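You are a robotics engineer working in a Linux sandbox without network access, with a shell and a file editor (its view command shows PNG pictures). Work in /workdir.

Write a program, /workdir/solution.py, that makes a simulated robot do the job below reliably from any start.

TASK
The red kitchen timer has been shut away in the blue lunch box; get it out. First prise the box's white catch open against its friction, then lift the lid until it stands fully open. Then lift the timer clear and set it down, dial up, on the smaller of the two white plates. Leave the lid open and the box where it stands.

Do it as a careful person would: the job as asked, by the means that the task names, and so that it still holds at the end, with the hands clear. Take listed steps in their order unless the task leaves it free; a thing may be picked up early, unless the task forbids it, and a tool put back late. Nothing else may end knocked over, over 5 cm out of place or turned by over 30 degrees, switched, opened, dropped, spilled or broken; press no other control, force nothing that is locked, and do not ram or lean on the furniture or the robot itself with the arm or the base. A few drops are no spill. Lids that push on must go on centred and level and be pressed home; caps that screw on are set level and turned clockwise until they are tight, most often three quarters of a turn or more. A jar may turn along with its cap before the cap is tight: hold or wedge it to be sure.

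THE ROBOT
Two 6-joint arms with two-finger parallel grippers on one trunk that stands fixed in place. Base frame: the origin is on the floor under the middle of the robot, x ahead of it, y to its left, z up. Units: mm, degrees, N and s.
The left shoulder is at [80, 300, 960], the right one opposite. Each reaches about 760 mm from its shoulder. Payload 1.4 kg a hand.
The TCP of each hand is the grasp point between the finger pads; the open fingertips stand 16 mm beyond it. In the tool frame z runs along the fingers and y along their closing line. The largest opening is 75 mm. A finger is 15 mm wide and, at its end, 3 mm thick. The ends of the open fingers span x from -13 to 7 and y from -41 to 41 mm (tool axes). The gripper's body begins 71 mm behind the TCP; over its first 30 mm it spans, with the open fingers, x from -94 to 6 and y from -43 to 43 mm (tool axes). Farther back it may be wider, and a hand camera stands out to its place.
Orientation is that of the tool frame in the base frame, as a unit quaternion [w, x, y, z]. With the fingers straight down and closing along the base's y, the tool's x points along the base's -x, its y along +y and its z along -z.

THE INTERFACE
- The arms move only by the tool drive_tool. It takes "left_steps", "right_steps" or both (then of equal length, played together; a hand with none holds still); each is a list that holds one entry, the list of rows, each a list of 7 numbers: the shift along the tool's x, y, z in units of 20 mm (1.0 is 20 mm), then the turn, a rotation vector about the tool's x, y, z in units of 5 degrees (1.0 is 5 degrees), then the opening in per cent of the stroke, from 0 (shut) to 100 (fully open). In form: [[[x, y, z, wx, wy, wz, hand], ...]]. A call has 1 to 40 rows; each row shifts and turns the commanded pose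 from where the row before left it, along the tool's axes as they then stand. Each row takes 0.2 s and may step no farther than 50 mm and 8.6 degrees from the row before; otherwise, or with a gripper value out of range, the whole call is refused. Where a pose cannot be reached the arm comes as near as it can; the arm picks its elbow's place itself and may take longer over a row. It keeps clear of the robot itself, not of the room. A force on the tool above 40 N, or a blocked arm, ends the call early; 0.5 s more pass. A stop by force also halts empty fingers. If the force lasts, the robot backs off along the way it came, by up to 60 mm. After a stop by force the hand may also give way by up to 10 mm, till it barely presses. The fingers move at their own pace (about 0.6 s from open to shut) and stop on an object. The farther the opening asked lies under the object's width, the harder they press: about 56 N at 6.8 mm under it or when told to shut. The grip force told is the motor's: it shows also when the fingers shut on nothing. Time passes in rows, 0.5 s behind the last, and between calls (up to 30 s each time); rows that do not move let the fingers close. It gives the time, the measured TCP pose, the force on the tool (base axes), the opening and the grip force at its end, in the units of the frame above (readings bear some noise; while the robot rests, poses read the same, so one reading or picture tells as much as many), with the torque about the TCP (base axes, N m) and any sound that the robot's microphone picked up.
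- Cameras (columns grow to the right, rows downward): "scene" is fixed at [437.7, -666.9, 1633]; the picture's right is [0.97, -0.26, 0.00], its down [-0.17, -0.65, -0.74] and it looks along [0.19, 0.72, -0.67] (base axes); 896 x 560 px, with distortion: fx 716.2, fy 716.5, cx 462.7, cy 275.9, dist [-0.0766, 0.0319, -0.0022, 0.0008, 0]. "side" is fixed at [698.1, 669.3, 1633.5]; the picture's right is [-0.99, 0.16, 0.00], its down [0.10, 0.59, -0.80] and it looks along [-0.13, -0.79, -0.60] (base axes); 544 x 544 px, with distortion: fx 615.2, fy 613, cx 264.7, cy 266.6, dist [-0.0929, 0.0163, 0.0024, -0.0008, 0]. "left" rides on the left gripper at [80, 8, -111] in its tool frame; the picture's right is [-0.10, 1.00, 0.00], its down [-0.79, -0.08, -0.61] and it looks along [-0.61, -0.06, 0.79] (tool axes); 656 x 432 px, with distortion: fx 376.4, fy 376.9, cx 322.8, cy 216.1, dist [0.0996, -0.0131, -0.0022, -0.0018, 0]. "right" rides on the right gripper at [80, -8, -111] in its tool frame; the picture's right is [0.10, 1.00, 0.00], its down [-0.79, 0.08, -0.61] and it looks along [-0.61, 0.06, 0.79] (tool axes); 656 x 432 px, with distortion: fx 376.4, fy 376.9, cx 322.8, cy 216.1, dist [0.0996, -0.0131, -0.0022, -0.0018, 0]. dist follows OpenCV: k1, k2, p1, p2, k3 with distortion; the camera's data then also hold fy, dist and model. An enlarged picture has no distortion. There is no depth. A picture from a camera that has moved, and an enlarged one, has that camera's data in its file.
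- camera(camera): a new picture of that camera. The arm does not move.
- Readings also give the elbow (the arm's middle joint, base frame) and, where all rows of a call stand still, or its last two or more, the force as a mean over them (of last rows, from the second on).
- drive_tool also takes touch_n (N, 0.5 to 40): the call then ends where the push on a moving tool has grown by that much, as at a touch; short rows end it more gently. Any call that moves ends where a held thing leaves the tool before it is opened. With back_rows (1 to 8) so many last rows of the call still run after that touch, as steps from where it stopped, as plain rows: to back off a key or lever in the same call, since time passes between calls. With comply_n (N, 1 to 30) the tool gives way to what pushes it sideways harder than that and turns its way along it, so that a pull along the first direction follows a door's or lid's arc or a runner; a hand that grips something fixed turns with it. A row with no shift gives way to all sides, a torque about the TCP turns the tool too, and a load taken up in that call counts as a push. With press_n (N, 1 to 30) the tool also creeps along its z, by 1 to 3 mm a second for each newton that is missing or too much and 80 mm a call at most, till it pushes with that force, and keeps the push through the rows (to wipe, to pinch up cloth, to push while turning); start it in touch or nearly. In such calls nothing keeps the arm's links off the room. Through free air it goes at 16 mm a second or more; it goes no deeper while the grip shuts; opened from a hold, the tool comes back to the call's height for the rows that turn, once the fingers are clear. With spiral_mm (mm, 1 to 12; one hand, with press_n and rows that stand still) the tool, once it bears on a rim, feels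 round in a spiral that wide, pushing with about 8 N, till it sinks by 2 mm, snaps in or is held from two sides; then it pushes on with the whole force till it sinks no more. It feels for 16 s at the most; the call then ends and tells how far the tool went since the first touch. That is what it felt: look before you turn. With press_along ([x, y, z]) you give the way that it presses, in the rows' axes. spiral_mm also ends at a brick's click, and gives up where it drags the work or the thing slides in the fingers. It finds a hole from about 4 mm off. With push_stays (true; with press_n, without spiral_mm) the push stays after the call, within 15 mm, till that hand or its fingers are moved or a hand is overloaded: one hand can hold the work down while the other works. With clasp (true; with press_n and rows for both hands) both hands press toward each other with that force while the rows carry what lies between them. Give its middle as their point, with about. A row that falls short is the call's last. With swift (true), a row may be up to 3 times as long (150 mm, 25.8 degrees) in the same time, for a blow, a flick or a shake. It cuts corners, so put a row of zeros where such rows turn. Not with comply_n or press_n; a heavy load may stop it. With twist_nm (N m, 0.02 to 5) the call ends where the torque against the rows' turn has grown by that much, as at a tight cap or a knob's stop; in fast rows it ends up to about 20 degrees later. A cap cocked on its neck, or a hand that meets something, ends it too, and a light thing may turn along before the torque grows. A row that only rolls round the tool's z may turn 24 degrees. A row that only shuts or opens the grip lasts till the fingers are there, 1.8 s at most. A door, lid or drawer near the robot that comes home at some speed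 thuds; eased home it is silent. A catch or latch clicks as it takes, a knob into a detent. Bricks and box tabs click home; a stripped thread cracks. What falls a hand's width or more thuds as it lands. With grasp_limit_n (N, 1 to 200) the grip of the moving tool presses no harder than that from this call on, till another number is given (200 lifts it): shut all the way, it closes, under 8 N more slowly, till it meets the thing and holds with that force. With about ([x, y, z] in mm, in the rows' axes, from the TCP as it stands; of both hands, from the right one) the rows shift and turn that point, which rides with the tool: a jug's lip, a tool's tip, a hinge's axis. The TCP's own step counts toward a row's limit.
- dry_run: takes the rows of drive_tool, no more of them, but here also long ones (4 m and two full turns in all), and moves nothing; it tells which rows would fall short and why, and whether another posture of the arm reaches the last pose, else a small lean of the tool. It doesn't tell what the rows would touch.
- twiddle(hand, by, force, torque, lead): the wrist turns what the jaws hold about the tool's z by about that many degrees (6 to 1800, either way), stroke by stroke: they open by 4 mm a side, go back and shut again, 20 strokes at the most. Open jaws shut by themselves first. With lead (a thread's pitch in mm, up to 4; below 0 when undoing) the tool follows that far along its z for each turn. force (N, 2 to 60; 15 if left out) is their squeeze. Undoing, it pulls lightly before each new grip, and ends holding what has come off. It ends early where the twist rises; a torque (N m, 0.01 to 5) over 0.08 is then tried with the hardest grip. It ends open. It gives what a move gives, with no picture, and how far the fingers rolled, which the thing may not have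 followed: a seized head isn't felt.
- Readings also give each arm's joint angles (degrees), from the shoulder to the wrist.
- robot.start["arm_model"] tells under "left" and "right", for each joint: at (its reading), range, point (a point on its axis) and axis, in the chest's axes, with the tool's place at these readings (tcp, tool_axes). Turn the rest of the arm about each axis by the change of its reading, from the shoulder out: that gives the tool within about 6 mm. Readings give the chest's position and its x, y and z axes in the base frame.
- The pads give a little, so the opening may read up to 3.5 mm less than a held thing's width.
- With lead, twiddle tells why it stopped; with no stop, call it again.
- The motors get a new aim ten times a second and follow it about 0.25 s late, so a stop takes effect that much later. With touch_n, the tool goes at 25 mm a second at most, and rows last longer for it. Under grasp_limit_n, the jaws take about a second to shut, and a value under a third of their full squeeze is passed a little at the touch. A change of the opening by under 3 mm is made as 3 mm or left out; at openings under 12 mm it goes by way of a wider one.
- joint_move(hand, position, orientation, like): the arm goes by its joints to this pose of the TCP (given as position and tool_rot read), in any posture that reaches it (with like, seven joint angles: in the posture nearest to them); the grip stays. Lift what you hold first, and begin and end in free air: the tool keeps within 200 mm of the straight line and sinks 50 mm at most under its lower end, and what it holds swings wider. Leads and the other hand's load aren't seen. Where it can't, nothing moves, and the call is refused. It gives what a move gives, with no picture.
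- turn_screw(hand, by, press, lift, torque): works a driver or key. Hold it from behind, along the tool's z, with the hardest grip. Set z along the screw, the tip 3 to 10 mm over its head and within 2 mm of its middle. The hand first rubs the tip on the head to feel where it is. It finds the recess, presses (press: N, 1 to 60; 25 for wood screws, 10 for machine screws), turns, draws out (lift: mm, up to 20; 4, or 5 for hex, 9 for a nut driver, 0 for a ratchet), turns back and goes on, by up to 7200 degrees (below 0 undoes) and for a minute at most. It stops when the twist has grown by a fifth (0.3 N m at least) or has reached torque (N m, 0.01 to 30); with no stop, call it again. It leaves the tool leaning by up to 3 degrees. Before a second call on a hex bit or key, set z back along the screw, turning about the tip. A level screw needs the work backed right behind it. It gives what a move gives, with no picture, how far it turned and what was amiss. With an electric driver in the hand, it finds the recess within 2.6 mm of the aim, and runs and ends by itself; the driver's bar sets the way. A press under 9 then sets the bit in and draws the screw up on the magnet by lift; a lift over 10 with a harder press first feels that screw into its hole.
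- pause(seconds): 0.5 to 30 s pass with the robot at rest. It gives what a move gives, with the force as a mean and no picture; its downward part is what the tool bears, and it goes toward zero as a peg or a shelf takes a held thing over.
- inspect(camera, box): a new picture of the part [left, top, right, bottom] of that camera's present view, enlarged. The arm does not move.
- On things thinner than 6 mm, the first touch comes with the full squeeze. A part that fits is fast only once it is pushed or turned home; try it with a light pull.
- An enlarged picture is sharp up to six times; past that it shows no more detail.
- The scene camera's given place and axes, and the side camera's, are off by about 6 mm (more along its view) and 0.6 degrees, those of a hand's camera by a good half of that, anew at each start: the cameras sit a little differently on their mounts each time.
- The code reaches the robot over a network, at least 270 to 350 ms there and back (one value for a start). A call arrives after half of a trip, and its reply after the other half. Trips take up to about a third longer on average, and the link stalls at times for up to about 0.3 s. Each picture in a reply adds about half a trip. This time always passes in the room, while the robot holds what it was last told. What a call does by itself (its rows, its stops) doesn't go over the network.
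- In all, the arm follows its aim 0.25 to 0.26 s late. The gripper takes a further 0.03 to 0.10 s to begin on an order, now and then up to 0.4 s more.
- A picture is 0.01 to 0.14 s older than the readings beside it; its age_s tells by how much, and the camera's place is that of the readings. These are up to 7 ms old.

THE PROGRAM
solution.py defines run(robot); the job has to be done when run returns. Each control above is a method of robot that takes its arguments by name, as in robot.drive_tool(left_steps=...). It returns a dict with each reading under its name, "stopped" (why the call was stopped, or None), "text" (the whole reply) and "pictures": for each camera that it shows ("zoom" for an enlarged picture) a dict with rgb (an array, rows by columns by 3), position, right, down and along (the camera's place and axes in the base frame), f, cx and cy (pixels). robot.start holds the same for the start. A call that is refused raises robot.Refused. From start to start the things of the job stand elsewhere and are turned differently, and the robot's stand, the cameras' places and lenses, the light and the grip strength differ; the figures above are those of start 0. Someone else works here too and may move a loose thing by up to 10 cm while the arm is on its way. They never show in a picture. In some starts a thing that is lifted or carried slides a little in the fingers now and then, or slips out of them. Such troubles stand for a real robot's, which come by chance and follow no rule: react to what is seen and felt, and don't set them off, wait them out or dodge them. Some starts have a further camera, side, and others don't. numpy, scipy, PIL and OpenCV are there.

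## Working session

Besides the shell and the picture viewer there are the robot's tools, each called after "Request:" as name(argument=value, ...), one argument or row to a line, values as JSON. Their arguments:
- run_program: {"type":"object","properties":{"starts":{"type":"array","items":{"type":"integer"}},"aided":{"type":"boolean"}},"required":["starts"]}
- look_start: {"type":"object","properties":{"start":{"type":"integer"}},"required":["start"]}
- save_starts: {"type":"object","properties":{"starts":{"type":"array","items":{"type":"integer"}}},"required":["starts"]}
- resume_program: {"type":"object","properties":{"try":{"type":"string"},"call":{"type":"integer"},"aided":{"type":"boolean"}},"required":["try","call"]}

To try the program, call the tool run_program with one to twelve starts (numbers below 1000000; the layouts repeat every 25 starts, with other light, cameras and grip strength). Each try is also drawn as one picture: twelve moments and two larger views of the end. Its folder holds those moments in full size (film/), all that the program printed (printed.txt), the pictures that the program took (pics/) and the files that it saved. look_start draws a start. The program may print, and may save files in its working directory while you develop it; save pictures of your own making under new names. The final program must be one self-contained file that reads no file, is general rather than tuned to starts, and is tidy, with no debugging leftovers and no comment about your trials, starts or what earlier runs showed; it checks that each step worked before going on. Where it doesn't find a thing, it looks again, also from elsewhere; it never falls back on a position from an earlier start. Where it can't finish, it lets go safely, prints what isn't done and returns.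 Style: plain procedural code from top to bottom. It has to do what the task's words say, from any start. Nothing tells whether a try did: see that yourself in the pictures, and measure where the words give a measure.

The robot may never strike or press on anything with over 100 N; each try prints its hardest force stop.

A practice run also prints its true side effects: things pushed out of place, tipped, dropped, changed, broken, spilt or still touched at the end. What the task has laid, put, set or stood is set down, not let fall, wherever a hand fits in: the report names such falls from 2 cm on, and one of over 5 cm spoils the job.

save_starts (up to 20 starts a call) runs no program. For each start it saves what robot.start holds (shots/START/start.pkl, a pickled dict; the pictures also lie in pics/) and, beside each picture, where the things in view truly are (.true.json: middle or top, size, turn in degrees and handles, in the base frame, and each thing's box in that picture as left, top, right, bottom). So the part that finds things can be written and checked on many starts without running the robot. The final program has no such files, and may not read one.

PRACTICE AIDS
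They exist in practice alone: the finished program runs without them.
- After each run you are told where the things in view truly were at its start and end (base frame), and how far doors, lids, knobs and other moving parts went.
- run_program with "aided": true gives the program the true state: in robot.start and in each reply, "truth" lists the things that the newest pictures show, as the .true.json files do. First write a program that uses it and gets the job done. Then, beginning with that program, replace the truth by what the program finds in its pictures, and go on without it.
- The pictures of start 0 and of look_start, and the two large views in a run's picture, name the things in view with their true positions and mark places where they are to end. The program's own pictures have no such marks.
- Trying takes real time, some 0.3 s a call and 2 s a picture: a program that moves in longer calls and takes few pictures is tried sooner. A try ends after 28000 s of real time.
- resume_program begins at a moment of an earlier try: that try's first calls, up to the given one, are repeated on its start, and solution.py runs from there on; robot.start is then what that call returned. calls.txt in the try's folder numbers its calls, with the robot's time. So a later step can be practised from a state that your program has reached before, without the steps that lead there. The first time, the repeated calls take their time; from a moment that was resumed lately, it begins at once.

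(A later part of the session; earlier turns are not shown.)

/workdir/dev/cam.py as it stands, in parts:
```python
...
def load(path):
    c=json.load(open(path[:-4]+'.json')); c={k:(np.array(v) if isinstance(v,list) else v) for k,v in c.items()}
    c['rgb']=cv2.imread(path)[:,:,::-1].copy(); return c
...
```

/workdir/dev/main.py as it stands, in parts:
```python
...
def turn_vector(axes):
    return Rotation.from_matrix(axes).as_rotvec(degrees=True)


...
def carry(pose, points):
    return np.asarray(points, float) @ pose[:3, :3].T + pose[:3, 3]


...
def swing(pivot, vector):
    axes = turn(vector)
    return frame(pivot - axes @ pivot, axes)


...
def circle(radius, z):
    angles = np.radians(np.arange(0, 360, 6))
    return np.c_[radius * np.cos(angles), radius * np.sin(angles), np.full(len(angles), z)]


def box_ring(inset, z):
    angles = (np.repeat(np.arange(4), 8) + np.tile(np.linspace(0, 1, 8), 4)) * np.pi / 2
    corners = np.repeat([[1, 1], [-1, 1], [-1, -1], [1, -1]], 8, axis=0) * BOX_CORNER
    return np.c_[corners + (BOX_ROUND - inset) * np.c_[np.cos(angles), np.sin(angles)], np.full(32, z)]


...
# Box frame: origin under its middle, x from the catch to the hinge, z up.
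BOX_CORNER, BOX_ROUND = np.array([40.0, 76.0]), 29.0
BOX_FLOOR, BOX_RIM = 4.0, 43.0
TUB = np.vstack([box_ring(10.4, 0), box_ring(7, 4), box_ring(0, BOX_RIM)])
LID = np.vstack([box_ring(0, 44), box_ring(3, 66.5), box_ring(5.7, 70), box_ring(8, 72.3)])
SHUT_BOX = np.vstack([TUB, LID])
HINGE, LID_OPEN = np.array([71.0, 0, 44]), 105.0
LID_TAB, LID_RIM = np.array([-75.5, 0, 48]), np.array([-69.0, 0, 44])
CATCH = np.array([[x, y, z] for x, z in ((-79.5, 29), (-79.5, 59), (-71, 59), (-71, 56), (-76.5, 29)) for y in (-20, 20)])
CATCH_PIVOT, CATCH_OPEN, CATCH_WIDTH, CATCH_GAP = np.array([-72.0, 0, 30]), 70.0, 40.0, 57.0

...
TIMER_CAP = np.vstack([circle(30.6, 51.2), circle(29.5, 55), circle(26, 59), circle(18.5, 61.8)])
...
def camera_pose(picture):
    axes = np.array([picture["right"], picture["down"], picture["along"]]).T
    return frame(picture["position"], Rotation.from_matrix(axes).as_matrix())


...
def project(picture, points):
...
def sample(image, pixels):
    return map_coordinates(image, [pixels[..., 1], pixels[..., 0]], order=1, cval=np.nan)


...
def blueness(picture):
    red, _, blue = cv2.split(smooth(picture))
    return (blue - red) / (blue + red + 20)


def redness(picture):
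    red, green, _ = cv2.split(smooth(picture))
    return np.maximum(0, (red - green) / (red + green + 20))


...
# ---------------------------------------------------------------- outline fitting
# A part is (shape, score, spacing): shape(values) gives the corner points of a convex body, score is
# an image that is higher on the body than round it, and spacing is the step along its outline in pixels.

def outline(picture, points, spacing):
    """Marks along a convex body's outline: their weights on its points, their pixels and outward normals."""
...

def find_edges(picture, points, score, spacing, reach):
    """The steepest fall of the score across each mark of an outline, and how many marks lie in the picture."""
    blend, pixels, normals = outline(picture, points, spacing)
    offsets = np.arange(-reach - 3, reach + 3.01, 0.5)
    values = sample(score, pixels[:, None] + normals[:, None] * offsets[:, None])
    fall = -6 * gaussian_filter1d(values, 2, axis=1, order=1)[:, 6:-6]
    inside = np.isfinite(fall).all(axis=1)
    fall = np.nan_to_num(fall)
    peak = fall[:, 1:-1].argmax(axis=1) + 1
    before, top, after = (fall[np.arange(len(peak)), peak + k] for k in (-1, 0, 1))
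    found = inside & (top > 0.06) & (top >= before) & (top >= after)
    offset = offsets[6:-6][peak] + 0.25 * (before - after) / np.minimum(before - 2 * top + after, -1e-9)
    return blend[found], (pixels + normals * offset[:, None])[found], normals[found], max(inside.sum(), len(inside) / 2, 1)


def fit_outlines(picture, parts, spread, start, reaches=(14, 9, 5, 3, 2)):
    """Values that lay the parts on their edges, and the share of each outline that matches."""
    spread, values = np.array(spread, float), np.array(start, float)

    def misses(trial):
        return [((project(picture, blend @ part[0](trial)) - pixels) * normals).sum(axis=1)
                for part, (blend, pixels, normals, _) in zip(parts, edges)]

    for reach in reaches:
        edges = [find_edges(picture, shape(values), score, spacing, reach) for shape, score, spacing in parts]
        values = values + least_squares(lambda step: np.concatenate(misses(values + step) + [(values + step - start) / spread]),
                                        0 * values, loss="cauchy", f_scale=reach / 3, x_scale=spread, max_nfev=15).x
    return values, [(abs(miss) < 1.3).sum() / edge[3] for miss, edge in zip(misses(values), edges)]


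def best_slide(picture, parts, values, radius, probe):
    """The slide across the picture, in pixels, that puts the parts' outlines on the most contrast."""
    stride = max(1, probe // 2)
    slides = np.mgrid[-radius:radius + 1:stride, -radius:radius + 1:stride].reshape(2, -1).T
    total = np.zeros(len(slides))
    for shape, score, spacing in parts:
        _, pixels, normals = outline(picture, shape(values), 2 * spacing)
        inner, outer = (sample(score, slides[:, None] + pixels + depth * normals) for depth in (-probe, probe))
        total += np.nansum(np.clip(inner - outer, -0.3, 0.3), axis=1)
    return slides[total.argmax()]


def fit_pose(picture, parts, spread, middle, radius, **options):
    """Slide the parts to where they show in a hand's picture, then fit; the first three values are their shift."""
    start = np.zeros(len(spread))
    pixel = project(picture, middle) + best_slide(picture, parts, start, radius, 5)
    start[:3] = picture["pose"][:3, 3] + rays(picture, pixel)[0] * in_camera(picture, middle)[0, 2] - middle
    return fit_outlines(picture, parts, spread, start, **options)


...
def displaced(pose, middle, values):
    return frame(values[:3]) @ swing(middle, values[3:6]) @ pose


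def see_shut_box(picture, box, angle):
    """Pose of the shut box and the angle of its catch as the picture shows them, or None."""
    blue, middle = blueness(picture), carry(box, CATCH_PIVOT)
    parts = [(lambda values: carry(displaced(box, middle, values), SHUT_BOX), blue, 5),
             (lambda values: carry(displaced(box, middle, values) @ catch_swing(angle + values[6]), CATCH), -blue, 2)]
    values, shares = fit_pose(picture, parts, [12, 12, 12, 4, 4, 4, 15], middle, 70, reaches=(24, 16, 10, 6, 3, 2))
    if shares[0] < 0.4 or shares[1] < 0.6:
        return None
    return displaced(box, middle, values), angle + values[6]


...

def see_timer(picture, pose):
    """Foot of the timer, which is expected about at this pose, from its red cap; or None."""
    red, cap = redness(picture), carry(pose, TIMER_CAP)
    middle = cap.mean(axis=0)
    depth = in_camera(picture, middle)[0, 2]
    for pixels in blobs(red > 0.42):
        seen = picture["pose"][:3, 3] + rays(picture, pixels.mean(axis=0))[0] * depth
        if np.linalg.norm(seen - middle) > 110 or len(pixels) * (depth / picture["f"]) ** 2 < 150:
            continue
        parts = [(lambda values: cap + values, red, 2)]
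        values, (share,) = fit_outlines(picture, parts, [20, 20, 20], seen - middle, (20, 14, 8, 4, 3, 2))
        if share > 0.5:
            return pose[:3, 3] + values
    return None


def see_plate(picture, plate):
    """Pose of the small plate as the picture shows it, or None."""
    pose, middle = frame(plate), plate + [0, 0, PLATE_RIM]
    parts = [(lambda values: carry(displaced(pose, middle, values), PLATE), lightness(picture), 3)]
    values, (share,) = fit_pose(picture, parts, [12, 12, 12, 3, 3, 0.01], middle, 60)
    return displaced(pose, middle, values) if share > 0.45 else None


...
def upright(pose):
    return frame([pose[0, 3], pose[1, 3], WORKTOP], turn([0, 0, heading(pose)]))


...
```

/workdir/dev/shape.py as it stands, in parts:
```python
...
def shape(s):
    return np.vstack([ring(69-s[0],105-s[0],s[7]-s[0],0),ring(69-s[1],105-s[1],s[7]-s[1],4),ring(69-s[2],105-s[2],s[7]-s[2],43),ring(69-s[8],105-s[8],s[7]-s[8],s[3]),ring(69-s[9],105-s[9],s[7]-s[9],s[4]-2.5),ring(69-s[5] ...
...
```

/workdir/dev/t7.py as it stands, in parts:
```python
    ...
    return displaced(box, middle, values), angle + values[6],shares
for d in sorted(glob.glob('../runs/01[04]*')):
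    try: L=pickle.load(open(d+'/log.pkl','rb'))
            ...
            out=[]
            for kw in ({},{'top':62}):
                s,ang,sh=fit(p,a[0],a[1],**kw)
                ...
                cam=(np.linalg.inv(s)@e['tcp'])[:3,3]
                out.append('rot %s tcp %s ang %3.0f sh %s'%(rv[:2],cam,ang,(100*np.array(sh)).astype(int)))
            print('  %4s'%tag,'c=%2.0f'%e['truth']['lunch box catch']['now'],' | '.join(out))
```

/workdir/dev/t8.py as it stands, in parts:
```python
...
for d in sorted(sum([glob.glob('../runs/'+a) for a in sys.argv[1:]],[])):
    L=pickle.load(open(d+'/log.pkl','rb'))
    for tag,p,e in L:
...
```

View /tmp/a.png

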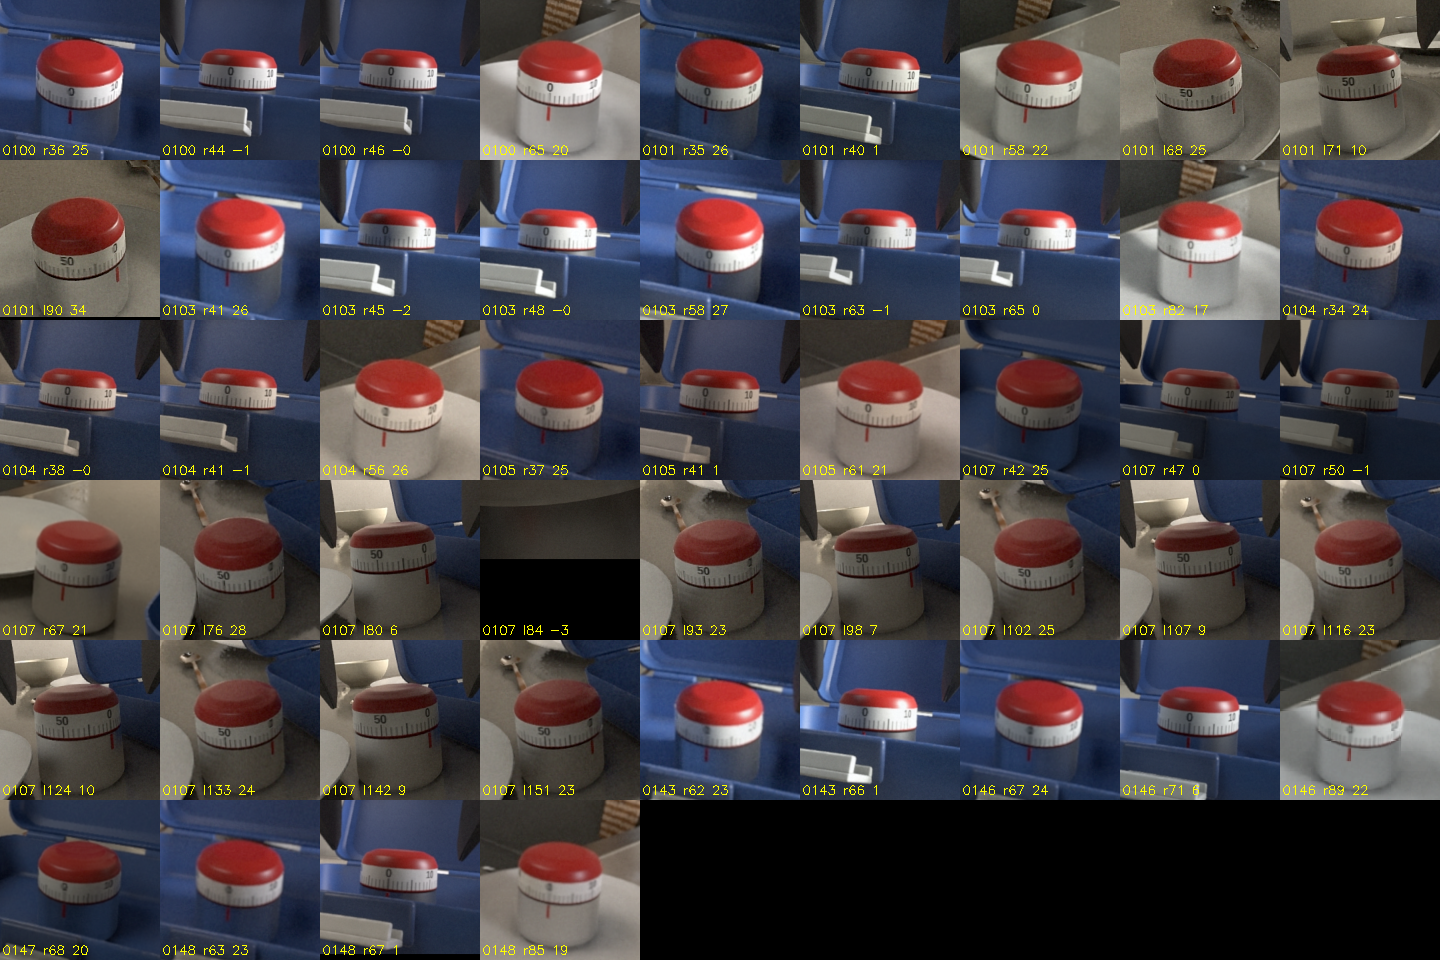

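```bash
cd /workdir/dev; tail -8 ../runs/014_start3/dbg.txt | cut -c1-330; tail -9 ../runs/014_start3/moves.txt; ls ../runs/014_start3; tail -6 ../runs/014_start3/calls.txt | cut -c1-1500
```

```text
 59 see_open_box ok [12.3  4.4 -2.5 -0.6 -0.6  0.6  3.4] [55 56  1] 108 c=70 l=105 box=[676, -169, 921, -89] tim=[677, -169, 921, -89] pl=[665, 80, 910, -90]
 62 see_timer ok [ -0.6 -12.1   1.3] [82] [ 672.6 -180.8  905.3] 
 63 survey small plate [659.3  78.5 900. ]
plan right 58 [656.7  76.9 906. ] off 3
 66 see_timer ok [-5.7 -0.1 -2. ] [65] [ 666.9 -180.9  903.3] 
 68 grip 0 -> 61.2 [ 666.4 -181.7  941.6] p58 y11 F [-1.4, 0.1, -0.2]
  !! call 77 stopped in row 14 (right hand): the force on the tool passed its limit at 40 N (the readings are from after the stop); the commanded pose is now the measured one time: 117.9 | left_position: [397.8, 297.3, 886.5] | left_tool_rot: [0.002, 0.005, 1.0, -0.003] | left_contact_force: [-0.5, -0.7, -0.6] | left_moment: [-0
calls 79 time 125.8
 64 r goal [ 621.  -190.9  975.1] p58 y11 miss [-1.4 -0.1  1.2 -0.3  0.1  0.1] bias [-0.2 -0.1  0.5 -0.5 -0.2 -0.1] q [11.4 24.6 92.   1.  89.  -0.7] F [-0.2, 0.4, 1.9] w 74.5
 67 r goal [ 666.9 -180.9  940.3] p58 y11 miss [-0.5 -1.5  0.9 -0.2 -0.3  0.1] bias [-0.1  0.2  0.1 -0.2 -0.2  0.1] q [11.3 36.8 81.6 -1.2 88.8 -0.7] F [-5.3, -1.0, -0.4] w 74.5
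 69 r goal [ 666.9 -180.9 1000.3] p58 y11 miss [ -6.8  -0.6 -25.1  -0.6   3.7   0.1] bias [-0.2 -0.8 -1.  -1.4 -0.1  0. ] q [11.5 36.4 71.6 13.1 88.7 -0.4] F [-1.1, -0.8, -4.9] w 61.2
 70 r goal [ 666.9 -180.9 1000.3] p58 y11 miss [ 1.7  0.7 -3.7  0.   0.8 -0. ] bias [-0.2 -1.8  0.2 -2.4 -0.  -0.1] q [11.4 36.1 69.3 12.8 88.7 -0.3] F [1.3, 0.6, -3.2] w 61.2
 73 r goal [ 656.7  -21.1 1000.3] p58 y25 miss [ 0.1 -2.3  8.8  0.6 -0.5 -0.5] bias [-0.  -1.2  0.3 -2.5 -0.1 -0.4] q [25.5 46.6 49.7 20.5 89.2  0.2] F [0.0, -1.3, -1.3] w 60.9
 76 r goal [656.7  76.9 977. ] p62 y32 miss [ 0.5 -1.9 -4.4 -0.6  0.4 -0.2] bias [ 0.1 -1.5  0.6 -2.9 -0.2 -0.3] q [33.  62.8 29.9 21.3 89.5 -0.4] F [-11.7, -9.0, -5.1] w 60.9
 77 r goal [656.7  76.9 940. ] p58 y32 miss [ 5.2  1.   3.   0.4 -1.5  0.1] bias [-0.1  0.2  0.1 -0.2 -0.2  0.1] q [32.9 68.7 23.7 23.6 89.3 -0.7] F [2.0, 1.8, -1.6] w 60.9
 78 r goal [ 399.8 -299.5  996.2] p15 y-0 miss [-2.2  0.4 -7.1  1.5 -0.4 -0.2] bias [ 0.5  1.  -2.1  1.6  1.1  0.1] q [-0.6  6.6 94.1 59.4 87.  -0.4] F [3.2, 0.9, -0.7] w 60.5
 79 l goal [397.9 297.4 996.4] p15 y-0 miss [-1.   0.5 -2.4  0.2  0.7 -0.1] bias [-0.  -0.2  0.  -0.2 -0.1  0.1] q [ 0.4 10.7 88.8 66.3 90.2  0.3] F [-1.1, 0.7, -2.1] w 74.9
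calls.txt
dbg.txt
film
film.png
log.pkl
moves.txt
pics
printed.txt
solution.py
74 110.4 s pause
75 110.7 s camera
76 113.7 s drive_tool
77 117.9 s drive_tool
78 123.6 s drive_tool
79 125.8 s drive_tool
```

```bash
cd /workdir/dev; cat > t9.py <<'E'
from main import *
import main,pickle,glob,sys
from scipy.sparse import lil_matrix
np.set_printoptions(precision=1,suppress=True,linewidth=200)
def ring(c,r,inset,z):
    angles=(np.repeat(np.arange(4),8)+np.tile(np.linspace(0,1,8),4))*np.pi/2
    corners=np.repeat([[1,1],[-1,1],[-1,-1],[1,-1]],8,axis=0)*c
    return np.c_[corners+(r-inset)*np.c_[np.cos(angles),np.sin(angles)],np.full(32,z)]
S0=np.array([29, 10.4,7,4, 3,66.5,5.7,70,8,72.3, -79.5,29,-79.5,59,-71,59,-71,56,-76.5,29,20,-72,30.])
def shapes(s):
    r=s[0]; c=np.array([69-r,105-r])
    box=np.vstack([ring(c,r,s[1],0),ring(c,r,s[2],s[3]),ring(c,r,0,43),ring(c,r,0,44),ring(c,r,s[4],s[5]),ring(c,r,s[6],s[7]),ring(c,r,s[8],s[9])])
    catch=np.array([[x,y,z] for x,z in s[10:20].reshape(5,2) for y in(-s[20],s[20])])
    return box,catch,np.array([s[21],0,s[22]])
V=[]
for k,d in enumerate(sorted(glob.glob('../runs/01[04]*'))):
    for tag,p,e in pickle.load(open(d+'/log.pkl','rb')):
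        for name,a,r in e.get('fits',[])[-1:]:
            if name=='see_shut_box' and r is not None: V.append(dict(run=k,name=d[8:]+tag,p=p,box=r[0],c=e['truth']['lunch box catch']['now'],blue=blueness(p),dim=d[-1] in '78'))
n=len(S0); x=np.r_[S0,np.zeros(6*len(V))]
def pts(x,i):
    v=V[i]; b,c,pv=shapes(x[:n]); P=displaced(v['box'],carry(v['box'],CATCH_PIVOT),x[n+6*i:n+6*i+6])
    return carry(P,b),carry(P@swing(pv,[0,-v['c'],0]),c),P
def rot(x,i):
    s=pts(x,i)[2]; p=V[i]['p']
    return turn_vector((upright(s)@np.linalg.inv(s)@p['pose'])[:3,:3]@camera_pose(p)[:3,:3].T)[1]
for reach in (5,3,2):
    E=[]
    for i,v in enumerate(V):
        b,c,_=pts(x,i); e1=find_edges(v['p'],b,v['blue'],6,reach); e2=find_edges(v['p'],c,-v['blue'],3,reach)
        if v['dim']:
            k=(e1[0]@SHUT_BOX)[:,2]<62; e1=(e1[0][k],e1[1][k],e1[2][k],e1[3])
        E.append((e1,e2))
    def per(x,i): return [((project(V[i]['p'],e[0]@q)-e[1])*e[2]).sum(1) for e,q in zip(E[i],pts(x,i)[:2])]
    pairs=[i for i in range(1,len(V)) if V[i]['run']==V[i-1]['run']]
    def res(x): return np.concatenate([np.concatenate(per(x,i)) for i in range(len(V))]+[[(rot(x,i)-rot(x,i-1))/0.3 for i in pairs],(x[:n]-S0)/1.0])
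    m=len(res(x)); J=lil_matrix((m,len(x)),dtype=int); J[:,:n]=1; r=0
    for i in range(len(V)):
        l=sum(len(a) for a in per(x,i)); J[r:r+l,n+6*i:n+6*i+6]=1; r+=l
    for i in pairs: J[r,n+6*i-6:n+6*i+6]=1; r+=1
    x=least_squares(res,x,jac_sparsity=J,loss='cauchy',f_scale=reach/3,max_nfev=25).x
    print(x[:n])
for i,v in enumerate(V[:40]): print(v['name'],'%.0f'%v['c'],'%.1f'%rot(x,i),[int(100*(abs(a)<1.3).sum()/e[3]) for a,e in zip(per(x,i),E[i])],end='\n' if i%4==3 else ' | ')
E
time python3 t9.py
```

```text
[ 28.8  10.8   7.2   4.    3.   66.4   6.2  69.6   8.2  72.1 -79.6  27.9 -79.4  58.9 -70.4  58.9 -71.   56.  -76.5  29.   20.1 -72.   30.3]
[ 28.6  10.7   7.3   3.9   3.1  66.2   6.2  69.6   8.5  72.2 -79.6  27.8 -79.3  58.8 -70.3  58.9 -71.   56.  -76.5  29.   20.1 -71.9  30.3]
[ 28.6  10.7   7.3   3.9   3.2  66.1   6.3  69.5   8.6  72.3 -79.6  27.8 -79.2  58.7 -70.3  58.9 -71.   56.  -76.5  29.   20.1 -71.8  30.4]
010_start0r5 0 1.7 [5, 29] | 010_start0r7 0 2.1 [74, 99] | 010_start0r18 39 2.0 [76, 97] | 010_start0r27 70 1.8 [76, 100]
010_start1r5 0 -5.3 [17, 54] | 010_start1r7 0 -1.5 [74, 98] | 010_start1r17 38 -1.4 [75, 96] | 010_start1r26 70 -1.7 [73, 98]
010_start3r5 0 5.8 [3, 2] | 010_start3r7 0 4.6 [72, 99] | 010_start3r19 40 4.6 [77, 100] | 010_start3r30 70 4.4 [74, 100]
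010_start4r5 0 -6.4 [1, 25] | 010_start4r7 0 -1.8 [75, 98] | 010_start4r15 38 -2.0 [72, 96] | 010_start4r23 70 -2.0 [76, 98]
010_start5r5 0 0.3 [26, 7] | 010_start5r8 0 1.9 [73, 99] | 010_start5r18 38 1.9 [77, 97] | 010_start5r28 70 1.6 [74, 100]
010_start7r5 0 -3.0 [0, 8] | 010_start7r11 0 -1.7 [48, 91] | 010_start7r21 38 -2.2 [38, 88] | 010_start7r30 70 -1.2 [47, 98]
014_start3r7 0 3.1 [75, 98] | 014_start3r10 0 4.7 [75, 100] | 014_start3r21 39 4.6 [76, 98] | 014_start3r30 70 4.3 [72, 97]
014_start6r7 0 0.8 [80, 98] | 014_start6r10 0 2.2 [74, 99] | 014_start6r21 38 2.2 [74, 98] | 014_start6r36 70 1.8 [67, 97]
014_start7r7 0 -2.1 [51, 96] | 014_start7r10 0 -1.1 [48, 100] | 014_start7r21 39 -1.9 [48, 66] | 014_start7r32 69 -3.4 [31, 56]
014_start8r7 0 -0.3 [52, 97] | 014_start8r10 0 0.7 [52, 95] | 014_start8r21 39 1.3 [52, 97] | 014_start8r31 70 1.0 [51, 100]
real	3m9.462s
user	3m8.654s
sys	0m0.533s
```

```bash
cd /workdir/dev; python3 - <<'E'
s=open('main.py').read()
s=s.replace("((-79.5, 29), (-79.5, 59), (-71, 59), (-71, 56), (-76.5, 29))","((-79.6, 27.8), (-79.3, 58.8), (-70.3, 58.8), (-76.5, 27.8))")
s=s.replace("np.array([-72.0, 0, 30]), 70.0","np.array([-71.9, 0, 30.3]), 70.0")
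s=s.replace("box_ring(10.4, 0), box_ring(7, 4)","box_ring(10.7, 0), box_ring(7.3, 4)").replace("box_ring(3, 66.5), box_ring(5.7, 70), box_ring(8, 72.3)","box_ring(3.1, 66.2), box_ring(6.2, 69.6), box_ring(8.5, 72.3)")
s=s.replace("np.array([40.0, 76.0]), 29.0","np.array([40.3, 76.3]), 28.7")
open('main.py','w').write(s)
E
sed -i "s#'../runs/01\[04\]\*'#'../runs/014*'#; s/for kw in ({},{'top':62})/for kw in ({},{'top':62},{'top':68})/; s/tcp %s ang/tcp %s a/; s/rv\[:2\],cam,/rv[1:2],cam[::2],/" t7.py; python3 t7.py
```

```text
../runs/014_start3
    r7 c= 0 rot [3.1] tcp [-155.6  106.3] a  -1 sh [76 93] | rot [3.] tcp [-155.7  106. ] a  -0 sh [51 94] | rot [3.] tcp [-155.7  106. ] a  -0 sh [51 94]
   r10 c= 0 rot [4.6] tcp [-110.3   52. ] a   1 sh [74 99] | rot [3.7] tcp [-111.    51.3] a   4 sh [53 99] | rot [3.8] tcp [-111.    51.3] a   4 sh [56 99]
   r21 c=39 rot [4.4] tcp [-115.3   54.9] a  39 sh [ 76 100] | rot [4.1] tcp [-115.6   54.6] a  40 sh [54 99] | rot [4.1] tcp [-115.6   54.6] a  40 sh [57 99]
   r30 c=70 rot [4.6] tcp [-115.8   53.5] a  69 sh [75 97] | rot [4.7] tcp [-115.7   53.6] a  69 sh [54 98] | rot [4.6] tcp [-115.8   53.6] a  69 sh [56 97]
../runs/014_start6
    r7 c= 0 rot [0.7] tcp [-143.8  112.5] a   0 sh [79 97] | rot [-0.1] tcp [-144.8  111.1] a   3 sh [51 99] | rot [-0.1] tcp [-144.9  111.1] a   3 sh [54 99]
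   r10 c= 0 rot [2.1] tcp [-110.7   50.6] a   1 sh [ 73 100] | rot [1.8] tcp [-110.9   50.4] a   2 sh [55 99] | rot [1.8] tcp [-110.9   50.4] a   2 sh [57 99]
   r21 c=38 rot [2.] tcp [-116.7   54.6] a  39 sh [75 99] | rot [1.7] tcp [-116.9   54.3] a  40 sh [55 99] | rot [1.7] tcp [-116.9   54.3] a  40 sh [57 99]
   r36 c=70 rot [1.9] tcp [-114.5   51.6] a  70 sh [69 99] | rot [2.3] tcp [-114.2   51.9] a  69 sh [55 99] | rot [2.3] tcp [-114.2   51.9] a  69 sh [57 99]
../runs/014_start7
    r7 c= 0 rot [-2.] tcp [-139.2  117.2] a  -0 sh [73 91] | rot [-3.] tcp [-140.7  115.5] a   3 sh [52 93] | rot [-3.] tcp [-140.6  115.4] a   3 sh [54 96]
   r10 c= 0 rot [-1.7] tcp [-111.1   49.5] a   5 sh [ 57 100] | rot [-0.9] tcp [-110.4   50.2] a   3 sh [ 51 100] | rot [-1.3] tcp [-110.7   49.9] a   4 sh [ 51 100]
   r21 c=39 rot [-2.4] tcp [-121.6   52.2] a  42 sh [58 99] | rot [-1.] tcp [-120.5   53.5] a  41 sh [ 52 100] | rot [-1.1] tcp [-120.6   53.5] a  41 sh [53 99]
   r32 c=69 rot [-4.1] tcp [-127.2   53.6] a  72 sh [ 48 100] | rot [-1.] tcp [-125.5   56.6] a  69 sh [ 51 100] | rot [-1.1] tcp [-125.7   56.4] a  69 sh [ 52 100]
../runs/014_start8
    r7 c= 0 rot [-0.2] tcp [-135.8  113.7] a  -1 sh [80 94] | rot [-0.8] tcp [-136.5  112.7] a   1 sh [50 95] | rot [-0.8] tcp [-136.6  112.7] a   1 sh [55 96]
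   r10 c= 0 rot [-0.] tcp [-111.6   48.3] a   7 sh [ 69 100] | rot [0.9] tcp [-111.    49.1] a   4 sh [52 99] | rot [0.7] tcp [-111.2   48.9] a   5 sh [55 99]
   r21 c=39 rot [-1.6] tcp [-122.1   53.8] a  43 sh [62 97] | rot [0.8] tcp [-120.4   56.1] a  40 sh [54 97] | rot [0.8] tcp [-120.5   56.2] a  40 sh [56 97]
   r31 c=70 rot [0.7] tcp [-115.9   51.9] a  70 sh [68 99] | rot [1.3] tcp [-115.5   52.3] a  70 sh [54 99] | rot [1.3] tcp [-115.5   52.3] a  70 sh [56 99]
```

```bash
cd /workdir/dev; grep -E "plan|see_timer|see_plate|grip" ../runs/010_start1/dbg.txt | cut -c1-200; python3 - <<'E'
import pickle,glob,json,numpy as np
L=pickle.load(open('../runs/010_start1/log.pkl','rb'))
for tag,p,e in L:
    if 'truth' in e and tag in('r58','l68','l90'):
        T=e['truth']; print(tag,T['kitchen timer']['centre'],T['kitchen timer']['tilt'],T['crumby side plate']['centre'],T['crumby side plate']['tilt'])
for s in range(20):
    T={}
    for f in glob.glob('../shots/%d/pics/*.true.json'%s):
        j=json.load(open(f)); j=j if isinstance(j,list) else j.get('things',j)
        for t in j: T[t['name']]=t
    b=np.array(T['lunch box']['centre']); 
    o=[(n[:14],(np.array(t.get('centre',t.get('top')))-b)[:2].round().astype(int).tolist()) for n,t in T.items() if ('centre' in t) and not n.startswith('lunch') and 'timer' not in n and abs(t['centre'][0]-b[0])<190 and -330<t['centre'][1]-b[1]<430]
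    print(s,b[:2],o)
E
```

```text
 11 grip 0 -> 39.7 [ 525.4 -179.3  952.2] p41 y0 F [-5.9, -2.5, -0.5]
 13 grip 57.0 -> 56.7 [ 516.7 -179.3  936.5] p80 y0 F [-0.7, 0.1, 0.6]
 21 grip 0 -> 39.7 [ 518.6 -181.6  945.7] p41 y0 F [-0.4, 0.3, 0.2]
 23 grip 57.0 -> 56.7 [ 512.9 -181.9  928.3] p75 y1 F [0.6, -0.3, 1.1]
 35 see_timer ok [-3.2 -3.  -0.6] [100] [ 611.4 -183.5  903.4] 
plan right 58 [628.3  69.9 906. ] off 48
 40 see_timer ok [-1.4 -0.4 -2.9] [92] [ 610.  -183.9  900.6] 
 43 grip 0 -> 60.9 [ 609.9 -183.5  937.9] p58 y12 F [-3.1, -0.8, 0.9]
 53 grip 75.0 -> 74.8 [637.5  73.1 949.5] p62 y33 F [0.5, 0.1, -2.3]
 58 see_timer ok [8.7 7.9 1.6] [100] [637.   77.7 907.6] 
plan left 49 [674.2 104.2 906. ] off 0
 65 see_plate ok [ -0.3   8.9 -16.1   1.    3.8   0. ] [79] [672.7 113.4 884. ] c=70 l=105 box=[622, -173, 921, -89] tim=[642, 85, 923, -68] pl=[678, 105, 910, 90]
 68 see_timer ok [ 0.9  7.9 -2.1] [100] [637.9  85.6 905.5] 
 71 see_timer ok [-0.6  0.4 -2.7] [82] [637.3  86.  902.7] 
 75 grip 0 -> 60.9 [638.8  86.1 939.7] p50 y-21 F [4.2, -1.3, 0.8]
 87 grip 75.0 -> 75.0 [672.4 105.4 941. ] p52 y-18 F [-1.1, 0.0, -1.0]
 90 see_timer ok [-16.1  10.1 -50.7] [52] [658.1 114.4 855.3] 
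r58 [642.0, 85.0, 923.0] 0 [678.0, 105.0, 910.0] 0
l68 [642.0, 85.0, 923.0] 0 [678.0, 105.0, 910.0] 0
l90 [675.0, 109.0, 923.0] 0 [678.0, 105.0, 910.0] 0
0 [ 670. -220.] [('crumby side pl', [1, 283]), ('cutlery unit d', [128, 40])]
1 [ 620. -170.] [('crumby side pl', [60, 276]), ('cutlery unit d', [128, 40]), ('used mug', [165, -255])]
2 [ 670. -220.] [('crumby side pl', [-31, 280]), ('cutlery unit d', [128, 40])]
3 [ 670. -170.] [('crumby side pl', [-5, 250]), ('cutlery unit d', [128, 40])]
4 [ 620. -170.] [('crumby side pl', [-27, 285]), ('cutlery unit d', [128, 40]), ('used mug', [165, -255])]
5 [ 670. -120.] [('crumby side pl', [-54, 263])]
6 [ 670. -170.] [('crumby side pl', [-62, 253]), ('cutlery unit d', [128, 40])]
7 [ 670. -120.] [('crumby side pl', [31, 292])]
8 [ 670. -170.] [('crumby side pl', [-69, 297]), ('cutlery unit d', [128, 40])]
9 [ 670. -170.] [('crumby side pl', [-38, 250]), ('cutlery unit d', [128, 40])]
10 [ 670. -120.] [('crumby side pl', [-64, 244])]
11 [ 670. -120.] [('crumby side pl', [-34, 260])]
12 [ 620. -170.] [('crumby side pl', [-54, 265]), ('cutlery unit d', [128, 40]), ('used mug', [165, -255])]
13 [ 620. -220.] [('crumby side pl', [-41, 241]), ('cutlery unit d', [128, 40]), ('used mug', [165, -255])]
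14 [ 670. -120.] [('crumby side pl', [-54, 270])]
15 [ 670. -120.] [('crumby side pl', [-46, 272])]
16 [ 620. -120.] [('crumby side pl', [-10, 238]), ('used mug', [165, -255]), ('cutlery unit d', [128, 40])]
17 [ 620. -170.] [('crumby side pl', [-32, 245]), ('cutlery unit d', [128, 40]), ('used mug', [165, -255])]
18 [ 620. -120.] [('crumby side pl', [-25, 236]), ('used mug', [165, -255]), ('cutlery unit d', [128, 40])]
19 [ 620. -120.] [('crumby side pl', [-19, 263]), ('used mug', [165, -255]), ('cutlery unit d', [128, 40])]
```

```bash
cd /workdir/dev; python3 - <<'E'
s=open('main.py').read()
old=s[s.index('def see_timer(picture, pose):'):s.index('def see_plate(picture, plate):')]
new='''def see_timer(picture, foot):
    """Foot of the upright timer, which is expected about here, from its red cap; or None."""
    red, middle = redness(picture), foot + TIMER_CAP.mean(axis=0)
    parts = [(lambda values: TIMER_CAP + foot + values, red, 2)]
    values, (share,) = fit_pose(picture, parts, [20, 20, 20], middle, 130, reaches=(9, 6, 4, 3, 2))
    core = np.nanmedian(sample(red, project(picture, (TIMER_CAP + foot + middle) / 2 + values)))
    return foot + values if share > 0.6 and core > 0.3 and abs(values[2]) < 35 else None


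'''
s=s.replace(old,new)
s=s.replace('''# A part is (shape, score, spacing): shape(values) gives the corner points of a convex body, score is
# an image that is higher on the body than round it, and spacing is the step along its outline in pixels.''','''# A part is (shape, score, spacing): shape(values) gives the corner points of a convex body, score is
# an image that is higher on the body than round it, and spacing is the step along its outline in pixels.
# A fourth entry may name corner points whose edges are to be left out.''')
s=s.replace('''def find_edges(picture, points, score, spacing, reach):''','''def find_edges(picture, points, reach, score, spacing, left_out=()):''')
s=s.replace('''    inside = np.isfinite(fall).all(axis=1)
''','''    inside = np.isfinite(fall).all(axis=1) & ~blend[:, left_out].any(axis=1)
''')
s=s.replace("edges = [find_edges(picture, shape(values), score, spacing, reach) for shape, score, spacing in parts]","edges = [find_edges(picture, shape(values), reach, *rest) for shape, *rest in parts]")
s=s.replace("    for shape, score, spacing in parts:\n        _, pixels","    for shape, score, spacing, *_ in parts:\n        _, pixels")
s=s.replace("SHUT_BOX), blue, 5),","SHUT_BOX), blue, 5, GLOSSY_TOP),")
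s=s.replace("SHUT_BOX = np.vstack([TUB, LID])\n","SHUT_BOX = np.vstack([TUB, LID])\nGLOSSY_TOP = np.flatnonzero(SHUT_BOX[:, 2] > 68)\n")
s=s.replace("if shares[0] < 0.4 or shares[1] < 0.6:","if shares[0] < 0.45 or shares[1] < 0.6:")
open('main.py','w').write(s)
E
cat > t10.py <<'E'
from main import *
import main,pickle,glob,sys,time
np.set_printoptions(precision=1,suppress=True,linewidth=200)
F=[0]; f0=main.fit_outlines
def f1(*a,**k): F[0]=f0(*a,**k); return F[0]
main.fit_outlines=f1
what=sys.argv[1]
for d in sorted(sum([glob.glob('../runs/'+a) for a in sys.argv[2:]],[])):
    out=[]
    for tag,p,e in pickle.load(open(d+'/log.pkl','rb')):
        for name,a,r in e.get('fits',[])[-1:]:
            if name!=what: continue
            t=time.time()
            if name=='see_timer':
                n=main.see_timer(p,a[0] if a[0].ndim==1 else a[0][:3,3])
                out.append('%s %d %s'%(tag,100*F[0][1][0],'FAIL' if n is None else 'new' if r is None else (n-r).round().astype(int)))
            else:
                n=getattr(main,name)(p,*a); out.append('%s %s %s'%(tag,(100*np.array(F[0][1])).astype(int),'FAIL' if n is None else '%.0f'%n[1]))
    print(d[8:],'; '.join(out),'%.1fs'%(time.time()-t))
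E
python3 t10.py see_timer '010*' '014*';  python3 t10.py see_shut_box '014*' '010_start7'
```

```text
010_start0 r36 98 [0 0 0]; r44 89 [0 0 0]; r46 89 [0 0 0]; r65 98 [0 0 0] 0.2s
010_start1 r35 100 [0 0 0]; r40 92 [0 0 0]; r58 100 [0 0 0]; l68 100 [0 0 0]; l71 82 [0 0 0]; l90 52 FAIL 0.2s
010_start3 r41 80 [0 0 0]; r45 78 [0 0 0]; r48 70 [0 0 0]; r58 76 [0 0 0]; r63 71 [0 0 0]; r65 65 [0 0 0]; r82 84 [0 0 0] 0.2s
010_start4 r34 97 [0 0 0]; r38 86 [0 0 0]; r41 89 [0 0 0]; r56 89 [0 0 0] 0.2s
010_start5 r37 99 [0 0 0]; r41 93 [0 0 0]; r61 98 [0 0 0] 0.1s
010_start7 r42 100 [0 0 0]; r47 89 [0 0 0]; r50 89 [0 0 0]; r67 94 [0 0 0]; l76 93 [0 0 0]; l80 63 FAIL; l84 0 FAIL; l93 93 [0 0 0]; l98 68 FAIL; l102 93 [0 0 0]; l107 75 FAIL; l116 94 [0 0 0]; l124 77 FAIL; l133 91 [0 0 0]; l142 74 FAIL; l151 91 [0 0 0] 0.2s
014_start3 r62 82 [0 0 0]; r66 65 [0 0 0] 0.2s
014_start6 r67 100 [0 0 0]; r71 87 [0 0 0]; r89 100 [0 0 0] 0.2s
014_start7 r68 84 [0 0 0] 0.2s
014_start8 r63 91 [0 0 0]; r67 72 [0 0 0]; r85 90 [0 0 0] 0.2s
010_start7 r5 [93 95] 2; r11 [86 98] 4; r21 [ 84 100] 41; r30 [ 85 100] 70 0.2s
014_start3 r7 [82 94] -0; r10 [91 99] 4; r21 [94 99] 40; r30 [91 97] 69 0.2s
014_start6 r7 [87 99] 3; r10 [96 99] 2; r21 [93 99] 40; r36 [95 99] 69 0.2s
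014_start7 r7 [95 94] 3; r10 [ 87 100] 4; r21 [ 91 100] 41; r32 [ 87 100] 69 0.2s
014_start8 r7 [96 96] 1; r10 [92 99] 4; r21 [92 97] 40; r31 [94 99] 70 0.2s
```

```bash
cd /workdir/dev; cat > t11.py <<'E'
from main import *
import main,pickle,glob,sys
F=[0]; f0=main.fit_outlines
def f1(*a,**k): F[0]=f0(*a,**k); return F[0]
main.fit_outlines=f1
ims=[]
for spec in sys.argv[1:]:
    run,tags=spec.split(':')
    for tag,p,e in pickle.load(open(glob.glob('../runs/'+run)[0]+'/log.pkl','rb')):
        if tag not in tags.split(','): continue
        a=[f[1] for f in e['fits'] if f[0]=='see_timer'][-1]; foot=a[0] if a[0].ndim==1 else a[0][:3,3]
        r=main.see_timer(p,foot); v=F[0][0]; print(tag,v.round(1),F[0][1],r is not None)
        c=project(p,foot+v+[0,0,50])[0]; h=100
        im=(255*(p['rgb'][:,:,::-1]/255.)**0.8).astype(np.uint8); red=cv2.applyColorMap(np.clip(redness(p)*255/0.8,0,255).astype(np.uint8),cv2.COLORMAP_JET)
        M=np.array([[h/150,0,c[0]-h],[0,h/150,c[1]-h]]); o=[]
        for q in (im,red):
            q=cv2.warpAffine(q,M,(300,300),flags=cv2.WARP_INVERSE_MAP|cv2.INTER_LINEAR)
            for u,w in (outline(p,TIMER_CAP+foot+v,5)[1]-c+h)*150/h: cv2.circle(q,(int(u),int(w)),1,(255,255,255),-1)
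            o.append(q[::-1,::-1][50:250])
        ims.append(np.vstack(o))
cv2.imwrite('/tmp/a.png',np.hstack(ims))
E
python3 t11.py 010_start1:l90 010_start7:l80,l124,l133 010_start3:r58
```

```text
l90 [-16.1  10.1 -50.8] [np.float64(0.5258620689655172)] False
l80 [-1.   4.6  3.7] [np.float64(0.6312056737588653)] False
l124 [-0.9  2.   1.3] [np.float64(0.7793103448275862)] False
l133 [ 0.5 -0.1 -0.8] [np.float64(0.9166666666666666)] True
r58 [-18.7 -19.    2.4] [np.float64(0.7642276422764228)] True
```

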